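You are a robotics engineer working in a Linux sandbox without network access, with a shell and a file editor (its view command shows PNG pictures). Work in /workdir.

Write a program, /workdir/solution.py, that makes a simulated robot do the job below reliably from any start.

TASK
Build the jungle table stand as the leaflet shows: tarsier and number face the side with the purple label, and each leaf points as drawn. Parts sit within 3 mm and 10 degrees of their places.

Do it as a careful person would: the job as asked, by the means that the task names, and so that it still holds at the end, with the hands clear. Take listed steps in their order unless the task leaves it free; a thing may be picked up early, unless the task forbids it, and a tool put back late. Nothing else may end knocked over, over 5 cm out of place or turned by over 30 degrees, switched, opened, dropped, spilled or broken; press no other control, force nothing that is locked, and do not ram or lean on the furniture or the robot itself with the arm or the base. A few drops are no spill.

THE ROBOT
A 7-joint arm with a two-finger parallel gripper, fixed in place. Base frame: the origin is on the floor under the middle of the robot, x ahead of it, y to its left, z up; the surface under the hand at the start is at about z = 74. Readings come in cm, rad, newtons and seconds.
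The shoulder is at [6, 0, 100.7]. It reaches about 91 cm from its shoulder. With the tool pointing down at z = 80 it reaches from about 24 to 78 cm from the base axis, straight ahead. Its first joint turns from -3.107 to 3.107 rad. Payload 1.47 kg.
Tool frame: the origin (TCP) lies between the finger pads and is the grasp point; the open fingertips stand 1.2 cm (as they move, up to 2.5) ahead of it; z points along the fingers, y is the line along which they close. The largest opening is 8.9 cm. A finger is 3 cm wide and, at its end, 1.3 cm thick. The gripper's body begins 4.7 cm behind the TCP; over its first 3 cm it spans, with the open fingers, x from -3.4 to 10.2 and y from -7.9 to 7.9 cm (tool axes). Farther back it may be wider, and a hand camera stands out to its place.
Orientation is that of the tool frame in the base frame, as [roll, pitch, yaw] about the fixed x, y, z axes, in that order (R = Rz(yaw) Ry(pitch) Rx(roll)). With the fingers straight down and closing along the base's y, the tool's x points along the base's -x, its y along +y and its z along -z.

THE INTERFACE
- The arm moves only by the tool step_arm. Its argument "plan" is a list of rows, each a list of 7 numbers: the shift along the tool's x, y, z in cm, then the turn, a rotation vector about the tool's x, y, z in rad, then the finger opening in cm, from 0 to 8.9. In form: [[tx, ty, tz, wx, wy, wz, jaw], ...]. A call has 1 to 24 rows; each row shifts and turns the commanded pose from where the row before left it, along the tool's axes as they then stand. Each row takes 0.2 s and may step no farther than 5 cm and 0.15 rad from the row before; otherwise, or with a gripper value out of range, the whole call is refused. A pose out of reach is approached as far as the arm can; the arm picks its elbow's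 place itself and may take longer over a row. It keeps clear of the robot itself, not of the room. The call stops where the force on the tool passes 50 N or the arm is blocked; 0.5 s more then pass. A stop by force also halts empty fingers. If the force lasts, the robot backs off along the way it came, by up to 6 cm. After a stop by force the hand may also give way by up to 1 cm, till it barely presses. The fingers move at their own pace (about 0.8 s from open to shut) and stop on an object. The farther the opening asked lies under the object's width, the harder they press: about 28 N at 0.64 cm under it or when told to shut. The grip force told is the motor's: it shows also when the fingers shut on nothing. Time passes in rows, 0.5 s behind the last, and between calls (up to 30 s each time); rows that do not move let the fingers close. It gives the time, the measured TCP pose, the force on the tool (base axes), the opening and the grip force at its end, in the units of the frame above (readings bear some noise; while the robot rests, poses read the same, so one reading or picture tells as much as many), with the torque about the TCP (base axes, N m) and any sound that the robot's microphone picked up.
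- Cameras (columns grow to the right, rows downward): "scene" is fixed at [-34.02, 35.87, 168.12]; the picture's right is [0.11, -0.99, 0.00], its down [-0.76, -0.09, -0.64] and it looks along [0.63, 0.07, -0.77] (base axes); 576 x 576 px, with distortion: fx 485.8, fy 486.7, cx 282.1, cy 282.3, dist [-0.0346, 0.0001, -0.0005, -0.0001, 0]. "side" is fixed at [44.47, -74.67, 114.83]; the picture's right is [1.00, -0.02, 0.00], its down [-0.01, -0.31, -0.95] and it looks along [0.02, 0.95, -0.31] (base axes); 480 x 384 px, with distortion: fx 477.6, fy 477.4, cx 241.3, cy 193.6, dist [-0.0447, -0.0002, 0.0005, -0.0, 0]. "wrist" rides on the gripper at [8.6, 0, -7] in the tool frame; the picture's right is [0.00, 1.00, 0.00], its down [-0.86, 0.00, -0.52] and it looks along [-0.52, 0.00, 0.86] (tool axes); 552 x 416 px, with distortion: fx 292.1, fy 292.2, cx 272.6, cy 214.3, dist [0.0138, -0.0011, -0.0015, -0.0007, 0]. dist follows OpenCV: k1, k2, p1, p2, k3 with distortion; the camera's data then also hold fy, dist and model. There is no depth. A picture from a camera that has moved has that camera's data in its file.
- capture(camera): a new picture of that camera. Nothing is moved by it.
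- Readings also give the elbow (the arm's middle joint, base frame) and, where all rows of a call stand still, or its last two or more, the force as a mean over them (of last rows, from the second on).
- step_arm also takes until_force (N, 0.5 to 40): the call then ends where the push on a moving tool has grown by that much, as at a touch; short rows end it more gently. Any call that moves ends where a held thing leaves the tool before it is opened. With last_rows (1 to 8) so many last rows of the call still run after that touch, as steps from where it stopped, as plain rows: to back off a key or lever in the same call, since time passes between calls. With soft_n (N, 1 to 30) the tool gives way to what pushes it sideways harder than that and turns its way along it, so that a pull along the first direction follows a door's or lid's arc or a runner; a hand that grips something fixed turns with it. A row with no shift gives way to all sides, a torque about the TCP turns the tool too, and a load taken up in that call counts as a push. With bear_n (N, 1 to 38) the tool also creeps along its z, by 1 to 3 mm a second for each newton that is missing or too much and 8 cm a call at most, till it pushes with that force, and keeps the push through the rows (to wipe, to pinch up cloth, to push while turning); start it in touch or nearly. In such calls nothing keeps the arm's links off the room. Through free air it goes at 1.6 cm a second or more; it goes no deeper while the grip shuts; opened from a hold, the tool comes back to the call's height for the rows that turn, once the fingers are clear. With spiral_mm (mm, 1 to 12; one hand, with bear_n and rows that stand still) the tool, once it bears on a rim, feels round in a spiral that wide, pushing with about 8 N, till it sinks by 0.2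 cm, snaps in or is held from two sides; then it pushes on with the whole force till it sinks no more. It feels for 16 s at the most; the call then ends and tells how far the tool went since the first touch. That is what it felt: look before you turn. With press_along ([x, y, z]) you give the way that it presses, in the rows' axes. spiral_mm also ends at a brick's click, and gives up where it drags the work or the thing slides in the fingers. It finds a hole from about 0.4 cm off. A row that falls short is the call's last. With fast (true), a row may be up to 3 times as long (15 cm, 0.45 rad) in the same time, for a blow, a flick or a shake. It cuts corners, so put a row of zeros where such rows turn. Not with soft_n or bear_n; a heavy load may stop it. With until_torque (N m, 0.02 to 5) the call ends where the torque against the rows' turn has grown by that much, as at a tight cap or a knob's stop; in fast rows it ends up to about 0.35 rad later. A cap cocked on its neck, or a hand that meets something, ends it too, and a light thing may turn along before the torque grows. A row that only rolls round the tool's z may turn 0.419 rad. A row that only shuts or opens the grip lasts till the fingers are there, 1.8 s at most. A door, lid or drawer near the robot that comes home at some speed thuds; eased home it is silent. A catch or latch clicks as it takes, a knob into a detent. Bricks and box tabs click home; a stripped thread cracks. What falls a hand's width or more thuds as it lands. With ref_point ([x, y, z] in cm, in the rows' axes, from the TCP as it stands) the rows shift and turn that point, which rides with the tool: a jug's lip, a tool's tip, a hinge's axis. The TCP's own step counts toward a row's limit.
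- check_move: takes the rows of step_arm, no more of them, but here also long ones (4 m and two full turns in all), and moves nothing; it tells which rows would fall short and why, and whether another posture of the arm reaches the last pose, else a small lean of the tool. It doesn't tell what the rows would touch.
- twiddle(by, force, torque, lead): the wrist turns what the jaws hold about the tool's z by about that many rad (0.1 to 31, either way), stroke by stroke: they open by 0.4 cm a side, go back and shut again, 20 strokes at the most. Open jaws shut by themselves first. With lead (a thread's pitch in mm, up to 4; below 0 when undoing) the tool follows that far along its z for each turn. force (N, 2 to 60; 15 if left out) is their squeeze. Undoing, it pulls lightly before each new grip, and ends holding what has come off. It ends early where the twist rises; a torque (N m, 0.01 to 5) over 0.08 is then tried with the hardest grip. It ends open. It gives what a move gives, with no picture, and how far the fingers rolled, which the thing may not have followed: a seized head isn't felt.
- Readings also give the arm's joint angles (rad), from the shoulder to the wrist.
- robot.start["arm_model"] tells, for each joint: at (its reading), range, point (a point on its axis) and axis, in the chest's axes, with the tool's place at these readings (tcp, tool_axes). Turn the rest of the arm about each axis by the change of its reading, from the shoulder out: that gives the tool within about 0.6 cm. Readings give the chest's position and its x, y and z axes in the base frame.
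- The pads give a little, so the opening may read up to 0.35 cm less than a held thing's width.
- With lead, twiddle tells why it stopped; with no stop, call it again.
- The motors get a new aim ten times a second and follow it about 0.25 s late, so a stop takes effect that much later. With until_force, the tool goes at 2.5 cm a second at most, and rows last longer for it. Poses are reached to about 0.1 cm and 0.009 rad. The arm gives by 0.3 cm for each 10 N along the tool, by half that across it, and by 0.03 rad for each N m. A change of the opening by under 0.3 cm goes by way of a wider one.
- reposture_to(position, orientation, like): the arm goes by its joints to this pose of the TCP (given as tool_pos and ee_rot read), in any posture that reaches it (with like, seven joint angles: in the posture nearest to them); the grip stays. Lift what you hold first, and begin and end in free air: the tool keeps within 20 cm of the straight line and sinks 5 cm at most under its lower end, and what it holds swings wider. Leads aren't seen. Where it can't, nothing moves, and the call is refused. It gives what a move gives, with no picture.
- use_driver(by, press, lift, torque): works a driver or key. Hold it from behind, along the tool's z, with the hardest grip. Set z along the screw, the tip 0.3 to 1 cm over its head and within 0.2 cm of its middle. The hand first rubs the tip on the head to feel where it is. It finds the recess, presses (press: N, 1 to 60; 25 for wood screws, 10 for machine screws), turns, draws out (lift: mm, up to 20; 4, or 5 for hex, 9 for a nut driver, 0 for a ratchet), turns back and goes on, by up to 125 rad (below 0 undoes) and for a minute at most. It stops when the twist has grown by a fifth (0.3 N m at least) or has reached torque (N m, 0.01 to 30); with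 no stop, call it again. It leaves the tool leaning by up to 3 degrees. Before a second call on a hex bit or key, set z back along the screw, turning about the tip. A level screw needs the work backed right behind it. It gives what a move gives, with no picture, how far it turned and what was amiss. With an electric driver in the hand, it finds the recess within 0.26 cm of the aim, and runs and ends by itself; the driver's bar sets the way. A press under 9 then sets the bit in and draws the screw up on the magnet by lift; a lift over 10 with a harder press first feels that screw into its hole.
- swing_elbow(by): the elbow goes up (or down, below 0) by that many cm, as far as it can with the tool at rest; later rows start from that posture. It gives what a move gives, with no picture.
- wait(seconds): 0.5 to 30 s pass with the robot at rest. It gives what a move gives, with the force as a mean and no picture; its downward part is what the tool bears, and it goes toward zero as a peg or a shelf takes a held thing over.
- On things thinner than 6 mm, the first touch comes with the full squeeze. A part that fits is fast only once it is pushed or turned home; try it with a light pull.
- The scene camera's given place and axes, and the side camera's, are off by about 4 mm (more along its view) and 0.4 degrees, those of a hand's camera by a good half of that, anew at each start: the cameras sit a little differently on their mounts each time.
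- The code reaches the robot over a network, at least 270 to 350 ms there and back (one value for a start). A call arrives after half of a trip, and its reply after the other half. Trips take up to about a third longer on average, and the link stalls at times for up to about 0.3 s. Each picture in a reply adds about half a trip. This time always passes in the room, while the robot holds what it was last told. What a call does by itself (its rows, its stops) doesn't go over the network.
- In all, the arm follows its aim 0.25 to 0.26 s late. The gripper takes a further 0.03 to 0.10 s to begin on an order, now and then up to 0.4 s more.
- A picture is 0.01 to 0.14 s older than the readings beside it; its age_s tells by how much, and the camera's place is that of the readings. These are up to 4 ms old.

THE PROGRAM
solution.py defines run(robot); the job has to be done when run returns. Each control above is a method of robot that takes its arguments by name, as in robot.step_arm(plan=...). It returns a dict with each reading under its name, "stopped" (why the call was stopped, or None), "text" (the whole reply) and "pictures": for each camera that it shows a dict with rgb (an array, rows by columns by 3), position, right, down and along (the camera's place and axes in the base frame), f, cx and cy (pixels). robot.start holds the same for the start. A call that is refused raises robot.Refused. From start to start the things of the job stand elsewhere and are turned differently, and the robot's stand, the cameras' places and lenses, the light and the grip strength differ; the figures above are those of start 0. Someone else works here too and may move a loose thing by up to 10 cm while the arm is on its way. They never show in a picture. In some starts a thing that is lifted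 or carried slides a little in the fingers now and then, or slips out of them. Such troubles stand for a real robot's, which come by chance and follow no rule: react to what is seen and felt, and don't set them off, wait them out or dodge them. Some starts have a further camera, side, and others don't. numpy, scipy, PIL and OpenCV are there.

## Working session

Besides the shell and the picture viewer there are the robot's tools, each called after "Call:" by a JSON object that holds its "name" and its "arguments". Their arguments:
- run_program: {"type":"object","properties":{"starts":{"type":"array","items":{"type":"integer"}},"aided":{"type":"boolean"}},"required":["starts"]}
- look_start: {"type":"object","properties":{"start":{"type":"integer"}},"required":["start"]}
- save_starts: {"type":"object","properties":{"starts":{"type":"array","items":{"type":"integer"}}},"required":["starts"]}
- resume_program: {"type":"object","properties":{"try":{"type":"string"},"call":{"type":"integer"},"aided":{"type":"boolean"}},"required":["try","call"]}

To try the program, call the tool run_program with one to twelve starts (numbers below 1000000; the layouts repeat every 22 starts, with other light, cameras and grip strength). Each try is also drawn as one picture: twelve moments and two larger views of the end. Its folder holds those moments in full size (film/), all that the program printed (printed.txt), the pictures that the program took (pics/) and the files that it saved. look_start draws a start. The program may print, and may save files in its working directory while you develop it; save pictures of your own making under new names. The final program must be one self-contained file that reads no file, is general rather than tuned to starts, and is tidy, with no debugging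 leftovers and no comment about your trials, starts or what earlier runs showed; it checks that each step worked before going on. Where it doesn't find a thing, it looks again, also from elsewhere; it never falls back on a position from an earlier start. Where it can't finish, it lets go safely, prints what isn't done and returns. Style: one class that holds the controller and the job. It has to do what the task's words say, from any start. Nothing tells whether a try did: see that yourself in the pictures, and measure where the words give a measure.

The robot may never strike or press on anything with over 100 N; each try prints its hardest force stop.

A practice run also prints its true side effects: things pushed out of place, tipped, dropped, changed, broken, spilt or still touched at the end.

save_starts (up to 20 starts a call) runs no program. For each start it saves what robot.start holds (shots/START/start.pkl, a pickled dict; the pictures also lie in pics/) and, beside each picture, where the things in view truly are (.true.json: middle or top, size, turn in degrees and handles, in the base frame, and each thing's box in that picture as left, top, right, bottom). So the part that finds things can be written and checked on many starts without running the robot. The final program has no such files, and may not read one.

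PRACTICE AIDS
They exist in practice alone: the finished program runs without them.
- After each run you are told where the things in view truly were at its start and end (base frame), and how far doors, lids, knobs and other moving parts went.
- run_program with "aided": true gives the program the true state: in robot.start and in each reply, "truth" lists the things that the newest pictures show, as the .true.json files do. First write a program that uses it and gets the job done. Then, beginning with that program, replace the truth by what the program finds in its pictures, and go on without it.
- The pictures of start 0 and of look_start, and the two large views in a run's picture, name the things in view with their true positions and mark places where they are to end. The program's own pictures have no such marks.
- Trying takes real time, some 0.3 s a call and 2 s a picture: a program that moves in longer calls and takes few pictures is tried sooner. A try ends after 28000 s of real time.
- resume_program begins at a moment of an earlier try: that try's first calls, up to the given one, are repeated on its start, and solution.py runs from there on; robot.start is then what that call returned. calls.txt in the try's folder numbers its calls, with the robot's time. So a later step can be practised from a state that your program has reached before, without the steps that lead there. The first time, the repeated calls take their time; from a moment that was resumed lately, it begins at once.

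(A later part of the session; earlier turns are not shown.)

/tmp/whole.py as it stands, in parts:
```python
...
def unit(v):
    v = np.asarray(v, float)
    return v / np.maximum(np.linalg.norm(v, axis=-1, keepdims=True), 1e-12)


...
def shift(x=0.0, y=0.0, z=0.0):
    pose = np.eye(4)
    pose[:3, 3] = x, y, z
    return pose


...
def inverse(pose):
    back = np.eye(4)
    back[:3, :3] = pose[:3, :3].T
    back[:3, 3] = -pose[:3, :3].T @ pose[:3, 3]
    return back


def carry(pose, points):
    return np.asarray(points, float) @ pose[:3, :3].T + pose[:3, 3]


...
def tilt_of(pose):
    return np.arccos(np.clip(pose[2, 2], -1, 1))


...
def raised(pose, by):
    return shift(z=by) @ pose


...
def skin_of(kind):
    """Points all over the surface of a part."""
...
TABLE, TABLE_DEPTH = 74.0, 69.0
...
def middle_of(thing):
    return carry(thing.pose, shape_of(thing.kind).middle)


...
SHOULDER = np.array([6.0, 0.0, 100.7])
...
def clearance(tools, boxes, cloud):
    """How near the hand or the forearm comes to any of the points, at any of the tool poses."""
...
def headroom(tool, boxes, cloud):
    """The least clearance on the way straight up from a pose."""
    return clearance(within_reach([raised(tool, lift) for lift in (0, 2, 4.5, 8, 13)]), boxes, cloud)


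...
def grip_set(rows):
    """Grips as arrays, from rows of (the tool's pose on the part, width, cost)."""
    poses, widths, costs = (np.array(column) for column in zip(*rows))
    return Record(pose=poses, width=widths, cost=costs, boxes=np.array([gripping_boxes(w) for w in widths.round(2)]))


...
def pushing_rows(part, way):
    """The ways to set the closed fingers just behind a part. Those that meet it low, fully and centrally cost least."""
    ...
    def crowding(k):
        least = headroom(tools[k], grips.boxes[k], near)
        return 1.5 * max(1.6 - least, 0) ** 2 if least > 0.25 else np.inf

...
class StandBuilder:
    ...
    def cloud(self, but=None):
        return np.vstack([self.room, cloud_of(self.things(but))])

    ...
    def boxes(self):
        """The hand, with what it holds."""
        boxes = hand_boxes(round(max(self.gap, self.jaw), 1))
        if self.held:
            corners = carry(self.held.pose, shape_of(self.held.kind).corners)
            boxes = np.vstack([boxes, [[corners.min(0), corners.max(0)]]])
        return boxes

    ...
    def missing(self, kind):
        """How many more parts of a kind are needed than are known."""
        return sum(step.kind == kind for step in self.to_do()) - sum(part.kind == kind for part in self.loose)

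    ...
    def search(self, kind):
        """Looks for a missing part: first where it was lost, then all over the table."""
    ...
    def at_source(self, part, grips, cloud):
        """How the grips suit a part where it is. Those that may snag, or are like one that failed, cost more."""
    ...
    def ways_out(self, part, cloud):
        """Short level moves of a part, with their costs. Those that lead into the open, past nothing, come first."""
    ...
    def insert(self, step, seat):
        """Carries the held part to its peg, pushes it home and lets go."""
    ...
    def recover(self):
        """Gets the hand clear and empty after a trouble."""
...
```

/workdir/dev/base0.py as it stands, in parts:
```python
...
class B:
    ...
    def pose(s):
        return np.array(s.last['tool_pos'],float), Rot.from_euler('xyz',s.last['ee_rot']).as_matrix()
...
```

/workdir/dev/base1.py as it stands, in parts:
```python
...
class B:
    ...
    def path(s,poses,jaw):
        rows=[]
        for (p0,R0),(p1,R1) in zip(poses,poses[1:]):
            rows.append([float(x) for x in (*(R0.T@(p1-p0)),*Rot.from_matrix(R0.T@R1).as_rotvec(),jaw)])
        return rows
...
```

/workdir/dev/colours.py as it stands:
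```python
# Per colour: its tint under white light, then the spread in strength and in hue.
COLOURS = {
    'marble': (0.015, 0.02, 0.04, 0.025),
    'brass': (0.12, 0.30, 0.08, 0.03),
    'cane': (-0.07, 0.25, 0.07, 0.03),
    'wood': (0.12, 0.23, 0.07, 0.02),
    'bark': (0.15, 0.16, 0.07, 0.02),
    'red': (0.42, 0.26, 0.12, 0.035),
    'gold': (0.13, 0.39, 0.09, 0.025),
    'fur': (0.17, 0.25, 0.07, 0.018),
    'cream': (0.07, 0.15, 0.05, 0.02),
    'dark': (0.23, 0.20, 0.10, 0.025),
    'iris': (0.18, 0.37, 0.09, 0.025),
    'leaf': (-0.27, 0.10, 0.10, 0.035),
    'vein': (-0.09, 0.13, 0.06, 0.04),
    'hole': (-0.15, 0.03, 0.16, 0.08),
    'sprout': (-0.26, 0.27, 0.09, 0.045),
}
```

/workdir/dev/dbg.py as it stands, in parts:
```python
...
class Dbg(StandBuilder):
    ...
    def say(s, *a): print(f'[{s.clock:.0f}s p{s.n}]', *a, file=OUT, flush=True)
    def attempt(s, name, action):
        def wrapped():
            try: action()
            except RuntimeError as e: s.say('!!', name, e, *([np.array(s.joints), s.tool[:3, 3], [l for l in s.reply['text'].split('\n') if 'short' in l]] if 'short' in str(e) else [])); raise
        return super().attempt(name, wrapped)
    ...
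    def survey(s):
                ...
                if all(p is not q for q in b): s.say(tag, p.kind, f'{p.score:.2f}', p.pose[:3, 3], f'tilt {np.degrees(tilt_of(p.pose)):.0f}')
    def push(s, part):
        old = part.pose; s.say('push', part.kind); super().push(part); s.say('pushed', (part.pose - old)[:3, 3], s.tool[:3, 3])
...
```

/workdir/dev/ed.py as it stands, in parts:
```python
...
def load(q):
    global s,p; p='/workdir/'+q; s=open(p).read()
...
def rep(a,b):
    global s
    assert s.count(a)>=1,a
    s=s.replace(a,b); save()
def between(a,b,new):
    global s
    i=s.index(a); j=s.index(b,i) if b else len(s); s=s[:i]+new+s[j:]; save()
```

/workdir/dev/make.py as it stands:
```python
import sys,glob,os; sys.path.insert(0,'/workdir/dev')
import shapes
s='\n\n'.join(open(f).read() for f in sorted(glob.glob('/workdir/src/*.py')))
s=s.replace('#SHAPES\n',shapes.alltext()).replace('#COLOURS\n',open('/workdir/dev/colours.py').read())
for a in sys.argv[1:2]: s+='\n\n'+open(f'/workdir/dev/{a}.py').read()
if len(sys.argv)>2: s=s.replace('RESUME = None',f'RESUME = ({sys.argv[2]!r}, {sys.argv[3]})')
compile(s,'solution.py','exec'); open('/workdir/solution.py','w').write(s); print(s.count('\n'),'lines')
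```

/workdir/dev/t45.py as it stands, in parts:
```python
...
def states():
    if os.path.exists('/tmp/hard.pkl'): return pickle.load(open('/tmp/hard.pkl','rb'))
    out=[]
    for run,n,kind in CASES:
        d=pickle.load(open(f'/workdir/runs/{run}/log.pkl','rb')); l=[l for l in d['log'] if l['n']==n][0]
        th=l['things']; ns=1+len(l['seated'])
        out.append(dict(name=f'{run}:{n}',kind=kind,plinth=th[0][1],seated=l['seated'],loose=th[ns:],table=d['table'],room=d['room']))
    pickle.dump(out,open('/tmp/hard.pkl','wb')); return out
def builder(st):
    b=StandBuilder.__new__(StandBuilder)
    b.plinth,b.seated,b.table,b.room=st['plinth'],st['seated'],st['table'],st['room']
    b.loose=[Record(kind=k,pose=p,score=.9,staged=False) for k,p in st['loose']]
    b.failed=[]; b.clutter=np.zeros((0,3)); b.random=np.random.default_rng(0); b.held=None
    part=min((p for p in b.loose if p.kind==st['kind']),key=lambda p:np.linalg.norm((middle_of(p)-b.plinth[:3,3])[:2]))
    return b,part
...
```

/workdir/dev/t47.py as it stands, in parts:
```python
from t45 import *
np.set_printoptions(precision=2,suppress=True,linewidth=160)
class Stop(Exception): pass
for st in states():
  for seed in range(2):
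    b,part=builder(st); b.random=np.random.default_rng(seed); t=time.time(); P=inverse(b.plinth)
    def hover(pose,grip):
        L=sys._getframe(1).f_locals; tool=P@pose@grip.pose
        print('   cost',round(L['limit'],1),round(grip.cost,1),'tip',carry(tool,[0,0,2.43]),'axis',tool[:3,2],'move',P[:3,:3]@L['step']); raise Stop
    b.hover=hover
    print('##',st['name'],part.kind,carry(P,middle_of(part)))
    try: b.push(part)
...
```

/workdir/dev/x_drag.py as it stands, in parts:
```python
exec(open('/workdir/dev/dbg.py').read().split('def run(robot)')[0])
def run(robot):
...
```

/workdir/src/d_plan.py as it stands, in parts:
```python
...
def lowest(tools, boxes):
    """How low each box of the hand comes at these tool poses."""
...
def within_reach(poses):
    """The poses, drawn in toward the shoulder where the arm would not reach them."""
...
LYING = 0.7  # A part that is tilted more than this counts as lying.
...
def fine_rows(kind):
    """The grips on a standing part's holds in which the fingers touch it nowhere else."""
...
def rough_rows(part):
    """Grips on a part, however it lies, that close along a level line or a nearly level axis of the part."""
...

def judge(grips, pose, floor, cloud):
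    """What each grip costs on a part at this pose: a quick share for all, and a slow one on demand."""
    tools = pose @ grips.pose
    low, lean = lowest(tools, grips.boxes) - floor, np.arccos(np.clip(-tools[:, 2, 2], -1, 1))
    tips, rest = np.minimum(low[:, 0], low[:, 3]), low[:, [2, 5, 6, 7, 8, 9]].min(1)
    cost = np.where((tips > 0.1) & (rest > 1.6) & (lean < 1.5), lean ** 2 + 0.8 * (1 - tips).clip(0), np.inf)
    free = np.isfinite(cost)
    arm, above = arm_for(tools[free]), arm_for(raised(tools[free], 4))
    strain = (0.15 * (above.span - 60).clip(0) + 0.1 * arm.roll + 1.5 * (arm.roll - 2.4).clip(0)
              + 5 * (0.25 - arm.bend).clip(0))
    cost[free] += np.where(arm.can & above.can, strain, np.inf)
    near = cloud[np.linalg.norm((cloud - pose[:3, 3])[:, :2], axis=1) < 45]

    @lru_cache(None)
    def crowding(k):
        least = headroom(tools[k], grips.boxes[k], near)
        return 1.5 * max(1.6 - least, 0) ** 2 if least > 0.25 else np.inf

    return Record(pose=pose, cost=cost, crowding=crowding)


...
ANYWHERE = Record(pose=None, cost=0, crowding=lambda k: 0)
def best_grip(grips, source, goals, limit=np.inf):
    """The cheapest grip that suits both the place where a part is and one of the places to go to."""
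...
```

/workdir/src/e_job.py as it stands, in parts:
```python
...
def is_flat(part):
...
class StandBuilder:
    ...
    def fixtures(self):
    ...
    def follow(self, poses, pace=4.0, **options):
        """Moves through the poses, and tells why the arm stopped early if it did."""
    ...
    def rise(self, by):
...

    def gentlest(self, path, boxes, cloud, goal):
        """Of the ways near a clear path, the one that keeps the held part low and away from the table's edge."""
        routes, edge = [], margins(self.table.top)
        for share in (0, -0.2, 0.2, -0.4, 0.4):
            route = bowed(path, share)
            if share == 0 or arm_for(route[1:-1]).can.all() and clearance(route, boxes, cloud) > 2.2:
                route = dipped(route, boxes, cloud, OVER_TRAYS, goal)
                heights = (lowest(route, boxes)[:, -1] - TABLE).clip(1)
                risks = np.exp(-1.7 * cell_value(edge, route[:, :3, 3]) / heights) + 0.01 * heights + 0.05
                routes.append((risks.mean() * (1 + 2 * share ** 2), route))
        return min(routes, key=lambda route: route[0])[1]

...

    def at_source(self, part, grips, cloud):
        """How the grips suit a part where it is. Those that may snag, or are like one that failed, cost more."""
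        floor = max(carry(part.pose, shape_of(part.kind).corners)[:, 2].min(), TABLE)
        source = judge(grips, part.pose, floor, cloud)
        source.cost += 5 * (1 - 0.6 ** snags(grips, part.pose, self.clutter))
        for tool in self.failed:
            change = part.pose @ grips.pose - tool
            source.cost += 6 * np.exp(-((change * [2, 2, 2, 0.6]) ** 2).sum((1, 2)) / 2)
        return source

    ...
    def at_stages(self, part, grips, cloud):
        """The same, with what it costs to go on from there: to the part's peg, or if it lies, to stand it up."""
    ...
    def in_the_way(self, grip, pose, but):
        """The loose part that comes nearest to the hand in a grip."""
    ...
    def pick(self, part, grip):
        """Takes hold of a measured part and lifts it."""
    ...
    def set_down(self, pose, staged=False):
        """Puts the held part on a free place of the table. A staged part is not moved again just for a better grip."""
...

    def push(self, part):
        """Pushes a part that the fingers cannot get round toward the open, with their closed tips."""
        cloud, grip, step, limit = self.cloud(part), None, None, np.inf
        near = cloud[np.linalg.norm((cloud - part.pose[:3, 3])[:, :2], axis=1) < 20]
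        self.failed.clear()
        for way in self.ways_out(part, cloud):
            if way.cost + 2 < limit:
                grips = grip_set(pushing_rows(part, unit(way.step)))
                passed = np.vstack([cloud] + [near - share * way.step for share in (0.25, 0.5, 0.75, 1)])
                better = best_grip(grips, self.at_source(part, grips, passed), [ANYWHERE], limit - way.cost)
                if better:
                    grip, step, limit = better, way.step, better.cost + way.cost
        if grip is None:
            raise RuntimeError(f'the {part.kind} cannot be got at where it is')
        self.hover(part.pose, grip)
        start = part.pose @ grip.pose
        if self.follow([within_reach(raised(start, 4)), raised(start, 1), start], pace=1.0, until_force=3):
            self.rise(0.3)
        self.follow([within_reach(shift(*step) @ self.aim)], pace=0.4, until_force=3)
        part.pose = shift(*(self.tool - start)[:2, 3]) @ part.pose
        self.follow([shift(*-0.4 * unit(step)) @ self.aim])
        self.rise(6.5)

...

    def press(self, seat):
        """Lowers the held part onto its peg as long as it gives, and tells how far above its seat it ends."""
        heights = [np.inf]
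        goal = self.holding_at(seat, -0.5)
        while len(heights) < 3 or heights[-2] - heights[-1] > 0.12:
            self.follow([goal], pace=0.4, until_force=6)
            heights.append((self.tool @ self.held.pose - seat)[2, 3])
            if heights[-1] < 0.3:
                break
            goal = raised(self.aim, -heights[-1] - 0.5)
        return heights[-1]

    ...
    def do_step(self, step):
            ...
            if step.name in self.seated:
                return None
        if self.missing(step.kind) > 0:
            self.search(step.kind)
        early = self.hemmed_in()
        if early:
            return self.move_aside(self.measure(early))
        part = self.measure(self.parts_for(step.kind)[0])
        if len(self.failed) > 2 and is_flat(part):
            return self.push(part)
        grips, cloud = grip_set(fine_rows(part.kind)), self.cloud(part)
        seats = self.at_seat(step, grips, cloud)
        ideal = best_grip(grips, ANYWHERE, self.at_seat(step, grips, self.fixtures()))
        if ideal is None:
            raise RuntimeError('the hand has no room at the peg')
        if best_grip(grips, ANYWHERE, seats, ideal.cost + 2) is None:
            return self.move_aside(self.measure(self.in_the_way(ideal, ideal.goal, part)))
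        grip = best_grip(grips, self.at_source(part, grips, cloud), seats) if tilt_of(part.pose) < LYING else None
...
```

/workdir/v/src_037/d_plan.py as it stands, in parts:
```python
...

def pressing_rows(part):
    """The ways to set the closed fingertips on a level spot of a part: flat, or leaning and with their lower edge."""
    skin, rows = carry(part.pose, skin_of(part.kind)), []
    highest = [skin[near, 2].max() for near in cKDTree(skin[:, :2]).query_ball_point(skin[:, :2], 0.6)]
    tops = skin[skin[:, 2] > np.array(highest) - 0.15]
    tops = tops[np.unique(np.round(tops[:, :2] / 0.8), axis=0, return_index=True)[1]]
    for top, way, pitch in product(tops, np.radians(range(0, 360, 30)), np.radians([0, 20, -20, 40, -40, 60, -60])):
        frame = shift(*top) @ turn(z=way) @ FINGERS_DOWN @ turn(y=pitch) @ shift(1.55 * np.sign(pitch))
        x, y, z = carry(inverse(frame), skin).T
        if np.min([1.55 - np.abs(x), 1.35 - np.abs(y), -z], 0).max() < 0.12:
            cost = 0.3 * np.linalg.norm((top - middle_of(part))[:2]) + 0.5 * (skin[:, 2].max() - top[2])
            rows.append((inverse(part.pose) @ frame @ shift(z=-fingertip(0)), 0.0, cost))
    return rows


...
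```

```bash
cat /tmp/bash_jobs.1000/f7688534da04/stdout; cat /tmp/bash_jobs.1000/f7688534da04/stderr; top -bn1 | head -12
```

```text
top - 22:58:52 up  6:40,  0 users,  load average: 1.07, 1.07, 0.85
Tasks: 75 total, 2 running, 73 sleep, 0 d-sleep, 0 stopped, 0 zombie
%Cpu(s): 41.9 us, 11.6 sy,  0.0 ni, 46.5 id,  0.0 wa,  0.0 hi,  0.0 si,  0.0 st 
MiB Mem :   3987.3 total,   3505.6 free,    414.5 used,    308.3 buff/cache     
MiB Swap:      0.0 total,      0.0 free,      0.0 used.   3572.8 avail Mem 

  PID USER      PR  NI    VIRT    RES    SHR S  %CPU  %MEM     TIME+ COMMAND
 4526 agent     20   0  419468 115040  46944 R 100.0   2.8  12:18.37 python3.13
 4655 agent     20   0    8484   5568   3312 R   4.9   0.1   0:00.01 top
    1 root      10 -10   67736  13584   9972 S   0.0   0.3   2:51.35 process_a+
    2 root      20   0       0      0      0 S   0.0   0.0   0:00.00 kthreadd
    3 root      20   0       0      0      0 S   0.0   0.0   0:00.00 pool_work+
```

```bash
kill -- -$(cat /tmp/bash_jobs.1000/f7688534da04/pid); cd /workdir/dev; cat > /tmp/p.py <<'E'
import sys; sys.path.insert(0,'/workdir/dev')
from t45 import *
for st in states():
    b,part=builder(st); cloud=b.cloud(part); t=time.time()
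    ways=b.ways_out(part,cloud); t1=time.time()
    grips=grip_set(pushing_rows(part,unit(ways[0].step))); t2=time.time()
    near = cloud[np.linalg.norm((cloud - part.pose[:3, 3])[:, :2], axis=1) < 20]
    passed = np.vstack([cloud] + [near - share * ways[0].step for share in (0.25, 0.5, 0.75, 1)])
    src=b.at_source(part,grips,passed); t3=time.time()
    for k in np.flatnonzero(np.isfinite(src.cost))[:20]: src.crowding(k)
    print(st['name'],len(cloud),len(near),len(skin_of(part.kind)),len(grips.cost),np.isfinite(src.cost).sum(),np.round([t1-t,t2-t1,t3-t2,(time.time()-t3)/20],3),np.round([w.cost for w in ways],1),flush=True)
E
OMP_NUM_THREADS=1 timeout 200 python3 /tmp/p.py
```

```text
036_start245:191 10059 5196 377 384 177 [0.155 0.837 0.019 0.024] [ 2.7  3.3  4.7  4.8  5.1  5.1  6.1  8.7 10.1 10.3 15.1 15.3 20.7 22.3
 22.3 23.8 26.8 28.4 28.6 30.5 32.7]
036_start246:112 10274 4259 162 372 259 [0.118 0.485 0.03  0.023] [ 5.1  5.2  5.3  5.5  5.9  5.9  6.1  7.1  7.2  8.5  8.9 10.6 12.8 20.7
 21.4 22.2 24.6 33.8 38.3 40.9 50.5]
036_start246:349 10059 5142 377 118 80 [0.203 0.464 0.014 0.025] [ 1.4  1.7  1.8  1.9  1.9  2.1  2.3  2.6  2.8  3.3  8.2  9.2 15.4 17.5
 17.9 18.7 18.7 19.8 20.1 20.9 21.2]
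036_start248:271 9967 5970 469 368 255 [0.26  0.807 0.02  0.028] [ 4.1  4.4  5.4  5.6  6.4  7.5  7.6  9.3 10.5 10.5 11.4 14.6 14.8 15.2
 15.5 15.9 21.7 22.7 24.5 24.6 25.6]
036_start243:163 10059 5307 377 84 22 [0.203 0.325 0.009 0.017] [ 1.7  1.9  1.9  2.6  3.   4.1 12.2 19.1 19.7 20.3]
036_start243:179 10059 5435 377 144 91 [0.317 0.342 0.011 0.034] [ 1.7  1.8  2.1  2.2  2.2  2.3  2.8  2.9  3.2  3.2  3.3  3.7  4.9  5.6
  7.9  9.3 10.8 12.4 15.3 15.4 17.9]
```

```bash
cd /workdir; cat > /tmp/e1.py <<'E'
import sys; sys.path.insert(0,'/workdir/dev')
from ed import *
load('src/e_job.py')
rep("axis=1) < 20]\n        self.failed.clear()\n        for way in self.ways_out(part, cloud):","axis=1) < 15]\n        self.failed.clear()\n        for way in self.ways_out(part, cloud)[:10]:")
rep("for share in (0.25, 0.5, 0.75, 1)])\n                better","for share in (0.33, 0.67, 1)])\n                better")
E
python3 /tmp/e1.py; cd dev; sed -i 's/range(2)/range(1)/' t47.py; OMP_NUM_THREADS=1 timeout 500 python3 -u t47.py
```

```text
## 036_start245:191 leaf [-7.05  5.74  2.03]
the leaf cannot be got at where it is
   t 68.3
## 036_start246:112 ear [4.24 1.06 3.66]
the ear cannot be got at where it is
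   t 60.2
## 036_start246:349 leaf [0.66 7.5  0.54]
   cost 9.4 6.1 tip [0.86 7.33 2.2 ] axis [ 0.75 -0.16 -0.64] move [-6.6   1.39  0.  ]
   t 32.7
## 036_start248:271 cane [-8.72 -0.6   3.51]
the cane cannot be got at where it is
   t 72.3
## 036_start243:163 leaf [-8.66  8.44  0.6 ]
   cost 7.3 4.7 tip [-8.61  8.3   1.13] axis [ 0. -0. -1.] move [3.96 0.96 0.  ]
   t 6.9
## 036_start243:179 leaf [-2.61  9.91  0.61]
   cost 5.1 3.3 tip [3.89 8.63 0.44] axis [-0.  0. -1.] move [-4.59  0.95  0.  ]
   t 8.3
```

```bash
cd /workdir/dev; cat > /tmp/p.py <<'E'
import sys; sys.path.insert(0,'/workdir/dev')
from t45 import *
np.set_printoptions(precision=2,suppress=True,linewidth=160)
ims=[]
for st in [states()[i] for i in (0,1,3)]:
    b,part=builder(st); cloud=b.cloud(part); P=inverse(b.plinth)
    im=np.full((500,500,3),255,np.uint8); c=carry(P,middle_of(part))
    px=lambda p:(int(250+(p[0]-c[0])*14),int(250-(p[1]-c[1])*14))
    pts=carry(P,cloud)
    for p in pts[np.argsort(pts[:,2])]: cv2.circle(im,px(p),2,(int(200-min(p[2]*10,200)),)*3,-1)
    for p in carry(P@part.pose,skin_of(part.kind)): cv2.circle(im,px(p),1,(0,int(min(255,max(0,p[2]*50))),255),-1)
    s=carry(P,SHOULDER); cv2.line(im,px(c),px(s),(255,0,0),1)
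    ims.append(im); print('##',st['name'],st['seated'],'shoulder',s)
    for way in b.ways_out(part,cloud)[:10]:
        grips=grip_set(pushing_rows(part,unit(way.step)))
        src=b.at_source(part,grips,cloud); ok=np.flatnonzero(np.isfinite(src.cost))
        near=cloud[np.linalg.norm((cloud - part.pose[:3, 3])[:, :2], axis=1) < 25]
        tools=part.pose@grips.pose[ok]
        c0=np.array([clearance(t[None],grips.boxes[0],near) for t in tools])
        c1=np.array([headroom(t,grips.boxes[0],near) if x>0 else 0 for t,x in zip(tools,c0)])
        c2=np.array([clearance(np.array([shift(*way.step*f)@t for f in (.33,.67,1)]),grips.boxes[0],near) if x>0 else 0 for t,x in zip(tools,c1)])
        print(P[:3,:3]@way.step,round(way.cost,1),len(ok),(c0>.25).sum(),(c1>.25).sum(),(np.minimum(c1,c2)>.25).sum(),np.array([c0.max(),c1.max(),np.minimum(c1,c2).max()]),flush=True)
cv2.imwrite('/workdir/v/a.png',np.hstack(ims))
E
OMP_NUM_THREADS=1 timeout 500 python3 /tmp/p.py
```

```text
## 036_start245:191 ('stump', 'left flower', 'right flower', 'body', 'head', 'left ear', 'right ear', 'low left cane', 'low right cane') shoulder [-35.77  -4.41  26.7 ]
[3.59 5.6  0.  ] 2.7 177 0 0 0 [0. 0. 0.]
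[1.58 5.7  0.  ] 3.3 220 0 0 0 [0. 0. 0.]
[3.76 1.59 0.  ] 4.7 149 0 0 0 [0. 0. 0.]
[2.35 1.97 0.  ] 4.8 163 0 0 0 [0. 0. 0.]
[-0.97  2.85  0.  ] 5.1 278 1 0 0 [0.42 0.   0.  ]
[-0.2   6.74  0.  ] 5.1 246 0 0 0 [0. 0. 0.]
[-1.84  2.53  0.  ] 6.1 275 0 0 0 [0.03 0.   0.  ]
[-2.97  2.22  0.  ] 8.7 289 0 0 0 [0. 0. 0.]
[-4.87  1.73  0.  ] 10.1 236 0 0 0 [0. 0. 0.]
[4.26 0.5  0.  ] 10.3 130 0 0 0 [0.24 0.24 0.  ]
## 036_start246:112 ('stump', 'left flower', 'right flower', 'body', 'head') shoulder [ -3.16 -40.36  26.7 ]
[ 5.52 -4.18  0.  ] 5.1 259 1 0 0 [0.27 0.   0.  ]
[4.32 4.93 0.  ] 5.2 251 0 0 0 [0. 0. 0.]
[ 5.26 -1.91  0.  ] 5.3 262 0 0 0 [0. 0. 0.]
[ 4.55 -0.22  0.  ] 5.5 265 0 0 0 [0. 0. 0.]
[1.81 4.05 0.  ] 5.9 251 1 0 0 [0.47 0.   0.  ]
[-0.66  4.02  0.  ] 5.9 250 1 0 0 [0.67 0.09 0.09]
[0.51 4.26 0.  ] 6.1 255 1 0 0 [0.56 0.04 0.04]
[-1.37  2.74  0.  ] 7.1 249 15 11 2 [0.79 0.72 0.32]
[ 2.64 -3.69  0.  ] 7.2 264 0 0 0 [0.25 0.07 0.  ]
[3.61 2.22 0.  ] 8.5 252 0 0 0 [0. 0. 0.]
## 036_start248:271 ('stump', 'left flower', 'right flower', 'body', 'head', 'left ear', 'right ear', 'low left cane', 'low right cane', 'left leaf', 'right leaf', 'middle left cane', 'top right cane', 'back leaf') shoulder [ 11.02 -47.66  26.7 ]
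[-4.73 -2.08  0.  ] 4.1 255 0 0 0 [0. 0. 0.]
[-3.55 -3.07  0.  ] 4.4 250 0 0 0 [0. 0. 0.]
[-1.85 -2.97  0.  ] 5.4 230 0 0 0 [0. 0. 0.]
[-3.68 -0.42  0.  ] 5.6 269 0 0 0 [0. 0. 0.]
[-1.42 -5.41  0.  ] 6.4 225 0 0 0 [0. 0. 0.]
[-3.08  0.58  0.  ] 7.5 261 0 0 0 [0. 0. 0.]
[ 2.33 -6.52  0.  ] 7.6 232 0 0 0 [0. 0. 0.]
[ 0.19 -4.53  0.  ] 9.3 235 0 0 0 [0. 0. 0.]
[ 4.24 -0.12  0.  ] 10.5 262 23 5 1 [1.56 0.71 0.28]
[-4.76  4.77  0.  ] 10.5 238 12 12 0 [1.23 1.04 0.  ]
```

View /workdir/v/a.png

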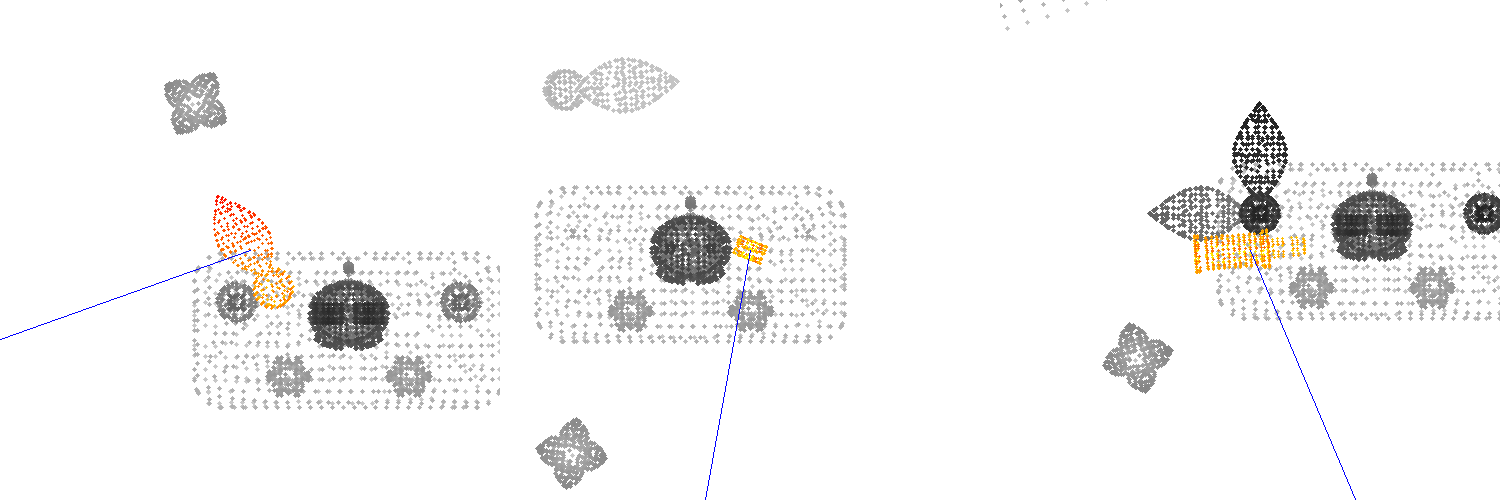

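```bash
cd /workdir/dev; OMP_NUM_THREADS=1 timeout 550 python3 -u t45.py
```

```text
## 036_start245:191 leaf [-7.05  5.74  2.03] tilt 167.0
1804 feasible 1064
 free at grip 0 up 0 slant 0 max [0.12 0.12 0.12] mincost up 99.0 slant 99.0 7
## 036_start246:112 ear [4.24 1.06 3.66] tilt 0.0
7104 feasible 3081
 free at grip 0 up 0 slant 0 max [0.15 0.12 0.15] mincost up 99.0 slant 99.0 6
## 036_start246:349 leaf [0.66 7.5  0.54] tilt 170.0
330 feasible 171
 free at grip 0 up 0 slant 0 max [0. 0. 0.] mincost up 99.0 slant 99.0 1
## 036_start248:271 cane [-8.72 -0.6   3.51] tilt 88.0
1016 feasible 449
 free at grip 4 up 0 slant 0 max [0.77 0.   0.25] mincost up 99.0 slant 99.0 3
## 036_start243:163 leaf [-8.66  8.44  0.6 ] tilt 21.0
834 feasible 135
 free at grip 0 up 0 slant 0 max [0. 0. 0.] mincost up 99.0 slant 99.0 1
## 036_start243:179 leaf [-2.61  9.91  0.61] tilt 22.0
748 feasible 141
 free at grip 42 up 41 slant 41 max [0.91 0.91 0.91] mincost up 2.3198212203678317 slant 2.3198212203678317 2
```

```bash
cd /workdir; python3 - <<'E'
import sys; sys.path.insert(0,'/workdir/dev')
from ed import *
old=open('/workdir/v/src_037/d_plan.py').read()
press=old[old.index('def pressing_rows(part):'):old.index('def judge(')]
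load('src/d_plan.py')
rep('def judge(grips, pose, floor, cloud):',press+'def judge(grips, pose, floor, cloud, margin=0.25):')
rep('if least > 0.25 else np.inf','if least > margin else np.inf')
load('src/e_job.py')
rep('def at_source(self, part, grips, cloud):','def at_source(self, part, grips, cloud, margin=0.25):')
rep('source = judge(grips, part.pose, floor, cloud)','source = judge(grips, part.pose, floor, cloud, margin)')
between('    def push(self, part):','    def press(self, seat):','''    def push(self, part, cloud, ways):
        """Pushes a part along one of the ways, if the closed fingers have room behind it."""
        grip, step, limit = None, None, np.inf
        near = cloud[np.linalg.norm((cloud - part.pose[:3, 3])[:, :2], axis=1) < 15]
        for way in ways:
            grips = grip_set(pushing_rows(part, unit(way.step)))
            passed = np.vstack([cloud] + [near - share * way.step for share in (0.33, 0.67, 1)])
            better = best_grip(grips, self.at_source(part, grips, passed), [ANYWHERE], limit - way.cost)
            if better:
                grip, step, limit = better, way.step, better.cost + way.cost
        if grip is None:
            return False
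        self.hover(part.pose, grip)
        start = part.pose @ grip.pose
        if self.follow([within_reach(raised(start, 4)), raised(start, 1), start], pace=1.0, until_force=3):
            self.rise(0.3)
        self.follow([within_reach(shift(*step) @ self.aim)], pace=0.4, until_force=3)
        part.pose = shift(*(self.tool - start)[:2, 3]) @ part.pose
        self.follow([shift(*-0.4 * unit(step)) @ self.aim])
        return True

    def drag(self, part, cloud, ways):
        """Draws a part along one of the ways, if the closed fingers have room on top of it."""
        grips = grip_set(pressing_rows(part))
        source = judge(grips, part.pose, TABLE, cloud)
        source.cost += self.random.uniform(0, 1, len(source.cost))
        goals = [judge(grips, shift(*way.step) @ part.pose, TABLE, cloud) for way in ways]
        for goal, way in zip(goals, ways):
            goal.cost += way.cost
        grip = best_grip(grips, source, goals)
        if grip is None:
            return False
        self.hover(part.pose, grip)
        touch = part.pose @ grip.pose
        spare = np.clip(lowest(touch, self.boxes()).min() - TABLE - 0.25, 0, 1.5)
        touched = self.follow([raised(touch, 1), raised(touch, -spare)], pace=0.5, until_force=3)
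        if touched and self.tool[2, 3] < touch[2, 3] + 0.7:
            end = shift(*(grip.goal - part.pose)[:3, 3]) @ self.aim
            self.follow([self.aim] * 3 + [end], pace=0.25, until_force=12, bear_n=4,
                        press_along=(-self.aim[2, :3]).tolist())
            part.pose = shift(*(self.tool - touch)[:2, 3]) @ part.pose
        return True

    def work_free(self, part):
        """Brings a part that the fingers cannot get round toward the open: mostly by a push, else by a drag."""
        self.failed.clear()
        self.tries['working free'] += 1
        cloud = self.cloud(part)
        ways = self.ways_out(part, cloud)[:8]
        strokes = (self.push, self.drag) if self.tries['working free'] % 3 else (self.drag, self.push)
        if not any(stroke(part, cloud, ways) for stroke in strokes):
            raise RuntimeError(f'the {part.kind} cannot be got at where it is')
        self.rise(6.5)

    def move_aside(self, part, limit=np.inf, depth=0):
        """Brings a measured part to a free place, as nearly upright as it can, if that costs less than the limit.

        If there is no limit and no way, it moves the part that is in the way, takes a tight grip or works it free.
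        """
        stands, cloud = tilt_of(part.pose) < LYING, self.cloud(part)
        grips = grip_set(rough_rows(part) + (fine_rows(part.kind) if stands else []))
        stages = self.at_stages(part, grips, cloud)
        grip = best_grip(grips, self.at_source(part, grips, cloud), stages, limit)
        if grip is None and np.isinf(limit):
            hindered = best_grip(grips, self.at_source(part, grips, self.fixtures()), [ANYWHERE])
            if hindered and depth < 2 and len(self.loose) > 1:
                return self.move_aside(self.measure(self.in_the_way(hindered, part.pose, part)), depth=depth + 1)
            grip = best_grip(grips, self.at_source(part, grips, cloud, margin=0.05), stages)
            if grip is None or len(self.failed) > 2:
                return self.work_free(part)
        if grip:
            self.pick(part, grip)
            self.set_down(grip.goal, stands)
        return grip is not None

''')
rep("""        if len(self.failed) > 2 and is_flat(part):
            return self.push(part)""","""        if len(self.failed) > 2 and is_flat(part):
            return self.work_free(part)""")
load('dev/dbg.py')
between('    def push(s, part):','    def gentlest(','''    def push(s, part, *a):
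        old = part.pose; r = super().push(part, *a); s.say('pushed', part.kind, r, (part.pose - old)[:3, 3], s.tool[:3, 3], f'lean {np.degrees(np.pi - tilt_of(s.tool)):.0f}'); return r
    def drag(s, part, *a):
        old = part.pose; r = super().drag(part, *a); s.say('dragged', part.kind, r, (part.pose - old)[:3, 3], s.tool[:3, 3], f'lean {np.degrees(np.pi - tilt_of(s.tool)):.0f}'); return r
    def at_source(s, part, grips, cloud, margin=0.25):
        if margin < 0.25: s.say('tight')
        return super().at_source(part, grips, cloud, margin)
''')
E
cat > dev/t47.py <<'E'
from t45 import *
np.set_printoptions(precision=2,suppress=True,linewidth=160)
class Stop(Exception): pass
for st in states():
  for seed in range(1):
    b,part=builder(st); b.random=np.random.default_rng(seed); t=time.time(); P=inverse(b.plinth); b.tries=Counter()
    def hover(pose,grip):
        F=sys._getframe(1); L=F.f_locals; tool=P@pose@grip.pose
        print('  ',F.f_code.co_name,'cost',round(grip.cost,1),'w',round(grip.width,1),'tip',carry(tool,[0,0,2.43]),'axis',tool[:3,2],'move',P[:3,:3]@(L['step'] if 'step' in L else (grip.goal-pose)[:3,3])); raise Stop
    b.hover=hover
    def measure(p): print('   in the way',p.kind); raise Stop
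    b.measure=measure
    print('##',st['name'],part.kind,carry(P,middle_of(part)))
    try: b.move_aside(part)
    except Stop: pass
    except RuntimeError as e: print(e)
    print('   t',round(time.time()-t,1))
E
cd dev; OMP_NUM_THREADS=1 timeout 560 python3 -u t47.py
```

```text
## 036_start245:191 leaf [-7.05  5.74  2.03]
   pick cost 37.2 w 4.0 tip [-7.52  6.76  1.16] axis [ 0.03 -0.34 -0.94] move [44.94 -6.71 -0.29]
   t 35.7
## 036_start246:112 ear [4.24 1.06 3.66]
   pick cost 10.4 w 1.6 tip [3.96 1.03 4.09] axis [-0.76  0.09 -0.64] move [ 42.32 -15.8   -2.19]
   t 41.5
## 036_start246:349 leaf [0.66 7.5  0.54]
   push cost 6.8 w 0.0 tip [1.   7.16 2.2 ] axis [ 0.71 -0.28 -0.64] move [-5.83  2.25  0.  ]
   t 17.8
## 036_start248:271 cane [-8.72 -0.6   3.51]
   drag cost 18.9 w 0.0 tip [-10.48  -0.8    5.85] axis [-0.71  0.49 -0.5 ] move [-2.43 -2.06  0.  ]
   t 66.9
## 036_start243:163 leaf [-8.66  8.44  0.6 ]
   push cost 4.3 w 0.0 tip [-13.6    6.92   1.08] axis [-0.41 -0.11 -0.91] move [3.39 0.92 0.  ]
   t 27.8
## 036_start243:179 leaf [-2.61  9.91  0.61]
   pick cost 8.9 w 2.7 tip [1.78 9.96 0.67] axis [ 0.04 -0.04 -1.  ] move [19.27 -5.13  0.  ]
   t 16.2
```

```bash
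cd /workdir; grep -n "def push\|def drag\|def work_free\|def ways_out\|def move_aside\|def pushing_rows\|def pressing_rows" src/*.py; cp -r src v/src_038
cat > dev/drag_tail.py <<'E'

def work(s):
    s.survey()
    if s.missing('ear') > 0: s.search('ear')
    flat = [p for p in s.loose if is_flat(p) and tilt_of(p.pose) > 0.2][:2] + [p for p in s.loose if p.kind == 'ear' and p.pose[2, 3] < 74.25][:1]
    for n, part in enumerate(flat):
        for k in range(3):
            def go():
                s.measure(part); a = middle_of(part); s.work_free(part); want = middle_of(part) - a; s.measure(part); s.say('RESULT', part.kind, want, middle_of(part) - a, f'tilt {np.degrees(tilt_of(part.pose)):.0f}')
            if not s.attempt('drag', go): s.recover()
Dbg.work = work
E
cat dev/dbg.py dev/drag_tail.py > dev/dbgg.py; python3 dev/make.py dbgg
```

```text
src/d_plan.py:289:def pushing_rows(part, way):
src/d_plan.py:308:def pressing_rows(part):
src/e_job.py:467:    def ways_out(self, part, cloud):
src/e_job.py:590:    def push(self, part, cloud, ways):
src/e_job.py:611:    def drag(self, part, cloud, ways):
src/e_job.py:633:    def work_free(self, part):
src/e_job.py:644:    def move_aside(self, part, limit=np.inf, depth=0):
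2211 lines
```

Call:
{"name": "run_program", "arguments": {"starts": [2,5,10], "aided": true}}

```text
start 2: the program ran to its end; ended at 543 s after 203 calls; force stops 0; side effects: none; picture: runs/038_start2/film.png
truly, at the start (base frame, cm): marble plinth middle [48.2, 2.1, 75.8], turned -101.0 degrees; bamboo cane middle [52.7, 22.9, 78.4], turned -2.0 degrees; bamboo cane middle [50.2, 27.9, 78.4], turned -154.0 degrees; bamboo cane middle [60.0, 9.8, 77.9], turned -133.0 degrees; bamboo cane middle [61.1, 1.6, 77.9], turned -132.0 degrees; bamboo cane middle [39.6, 27.9, 78.4], turned 33.0 degrees; bamboo leaf middle [65.2, 48.9, 74.6], turned -77.0 degrees; bamboo leaf middle [46.9, 39.0, 75.7], turned -176.0 degrees; bamboo leaf middle [34.2, 37.1, 75.4], turned -44.0 degrees; leaf crown middle [61.3, 25.1, 77.6], turned -123.0 degrees; number sign middle [41.1, -36.2, 78.3], turned -157.0 degrees; tree stump middle [40.5, -49.3, 75.9], turned 168.0 degrees; tarsier body middle [67.2, -10.7, 76.8], turned -142.0 degrees; tarsier head middle [76.3, -9.7, 76.4], turned 160.0 degrees; tarsier ear middle [34.0, -4.4, 75.5], turned 83.0 degrees; tarsier ear middle [65.9, -49.2, 75.5], turned -79.0 degrees
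truly, at the end (base frame, cm): marble plinth middle [48.2, 2.1, 75.8], turned -101.0 degrees; bamboo cane middle [52.6, 23.4, 78.4], turned -2.0 degrees; bamboo cane middle [50.2, 28.4, 78.4], turned -155.0 degrees; bamboo cane middle [60.0, 9.8, 77.9], turned -133.0 degrees; bamboo cane middle [61.1, 1.6, 77.9], turned -132.0 degrees; bamboo cane middle [39.6, 28.5, 78.4], turned 33.0 degrees; bamboo leaf middle [65.7, 49.4, 74.6], turned -79.0 degrees; bamboo leaf middle [47.1, 40.4, 75.4], turned 178.0 degrees; bamboo leaf middle [34.1, 37.6, 75.4], turned -39.0 degrees; leaf crown middle [61.2, 25.5, 77.6], turned -124.0 degrees; number sign middle [41.1, -36.2, 78.3], turned -157.0 degrees; tree stump middle [40.5, -49.3, 75.9], turned 168.0 degrees; tarsier body middle [67.2, -10.7, 76.8], turned -142.0 degrees; tarsier head middle [76.3, -9.7, 76.4], turned 160.0 degrees; tarsier ear middle [34.0, -4.4, 75.5], turned 83.0 degrees; tarsier ear middle [71.0, -47.5, 75.0], turned 97.0 degrees
drag: the leaf is not where it was
drag: the leaf is not where it was
drag: the leaf is not where it was
END 0 542.6 64 cpu 94 wall 359

start 5: the program ran to its end; ended at 605 s after 217 calls; force stops 0; side effects: none; picture: runs/038_start5/film.png
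truly, at the start (base frame, cm): marble plinth middle [38.5, 33.6, 75.8], turned -45.0 degrees; bamboo cane middle [14.3, 54.4, 78.4], turned -179.0 degrees; bamboo cane middle [21.4, 65.7, 78.4], turned 168.0 degrees; bamboo cane middle [53.4, 34.0, 77.9], turned 8.0 degrees; bamboo cane middle [46.3, 49.0, 77.9], turned -83.0 degrees; bamboo cane middle [-1.2, 46.9, 77.9], turned 108.0 degrees; bamboo leaf middle [30.0, 55.0, 75.1], turned -57.0 degrees; bamboo leaf middle [13.5, 74.1, 74.6], turned 56.0 degrees; bamboo leaf middle [6.6, 48.6, 75.9], turned -45.0 degrees; leaf crown middle [20.2, 47.9, 77.6], turned 57.0 degrees; number sign middle [60.0, 3.4, 78.3], turned -76.0 degrees; tree stump middle [33.0, 17.6, 75.9], turned -74.0 degrees; tarsier body middle [82.8, 8.7, 76.8], turned 63.0 degrees; tarsier head middle [70.1, 18.7, 76.9], turned -17.0 degrees; tarsier ear middle [56.4, 22.0, 76.0], turned 127.0 degrees; tarsier ear middle [42.3, 42.4, 75.5], turned 170.0 degrees
truly, at the end (base frame, cm): marble plinth middle [36.4, 29.0, 75.8], turned -53.0 degrees; bamboo cane middle [15.8, 53.0, 78.4], turned 176.0 degrees; bamboo cane middle [23.8, 63.6, 78.4], turned 164.0 degrees; bamboo cane middle [53.4, 34.0, 77.9], turned 8.0 degrees; bamboo cane middle [46.3, 49.0, 77.9], turned -83.0 degrees; bamboo cane middle [-1.2, 46.9, 77.9], turned 108.0 degrees; bamboo leaf middle [32.1, 51.4, 75.1], turned -60.0 degrees; bamboo leaf middle [12.1, 69.1, 74.6], turned 36.0 degrees; bamboo leaf middle [7.7, 47.8, 75.9], turned -50.0 degrees; leaf crown middle [21.2, 46.1, 77.6], turned 52.0 degrees; number sign middle [60.0, 3.4, 78.3], turned -76.0 degrees; tree stump middle [33.0, 17.6, 75.9], turned -74.0 degrees; tarsier body middle [82.8, 8.7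, 76.8], turned 63.0 degrees; tarsier head middle [70.1, 18.7, 76.9], turned -17.0 degrees; tarsier ear middle [56.4, 22.0, 76.0], turned 127.0 degrees; tarsier ear middle [43.2, 41.7, 74.6], turned -116.0 degrees
END 0 604.6 66 cpu 98 wall 403

start 10: the program ran to its end; ended at 565 s after 213 calls; force stops 0; side effects: none; picture: runs/038_start10/film.png
truly, at the start (base frame, cm): marble plinth middle [40.7, 1.8, 75.8], turned -117.0 degrees; bamboo cane middle [55.2, 34.7, 78.4], turned -177.0 degrees; bamboo cane middle [46.6, 26.4, 78.4], turned 34.0 degrees; bamboo cane middle [55.5, 11.5, 77.9], turned -40.0 degrees; bamboo cane middle [65.4, 10.1, 77.9], turned -173.0 degrees; bamboo cane middle [36.6, 30.2, 78.4], turned -20.0 degrees; bamboo leaf middle [50.0, 34.7, 75.9], turned -90.0 degrees; bamboo leaf middle [41.5, 35.3, 75.1], turned 178.0 degrees; bamboo leaf middle [54.1, 49.3, 74.6], turned 26.0 degrees; leaf crown middle [27.6, 25.1, 77.1], turned 38.0 degrees; number sign middle [52.6, -34.4, 78.3], turned 56.0 degrees; tree stump middle [56.3, -7.1, 75.9], turned 161.0 degrees; tarsier body middle [33.5, -32.6, 77.3], turned 58.0 degrees; tarsier head middle [43.5, -42.0, 76.4], turned 55.0 degrees; tarsier ear middle [65.8, -5.5, 75.5], turned -51.0 degrees; tarsier ear middle [35.9, -15.7, 76.0], turned -5.0 degrees
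truly, at the end (base frame, cm): marble plinth middle [40.7, 1.8, 75.8], turned -117.0 degrees; bamboo cane middle [56.7, 36.5, 78.4], turned -180.0 degrees; bamboo cane middle [47.7, 28.6, 78.4], turned 31.0 degrees; bamboo cane middle [55.5, 11.5, 77.9], turned -40.0 degrees; bamboo cane middle [65.4, 10.1, 77.9], turned -173.0 degrees; bamboo cane middle [37.9, 32.9, 78.4], turned -22.0 degrees; bamboo leaf middle [51.5, 36.8, 75.9], turned -93.0 degrees; bamboo leaf middle [42.4, 38.7, 75.1], turned -160.0 degrees; bamboo leaf middle [51.1, 47.6, 74.6], turned 27.0 degrees; leaf crown middle [27.6, 25.1, 77.1], turned 38.0 degrees; number sign middle [52.6, -34.4, 78.3], turned 56.0 degrees; tree stump middle [56.3, -7.1, 75.9], turned 161.0 degrees; tarsier body middle [33.5, -32.6, 77.3], turned 58.0 degrees; tarsier head middle [43.5, -42.0, 76.4], turned 55.0 degrees; tarsier ear middle [66.0, -6.6, 74.6], turned -73.0 degrees; tarsier ear middle [35.9, -15.7, 76.0], turned -5.0 degrees
END 0 564.4 66 cpu 90 wall 376
```

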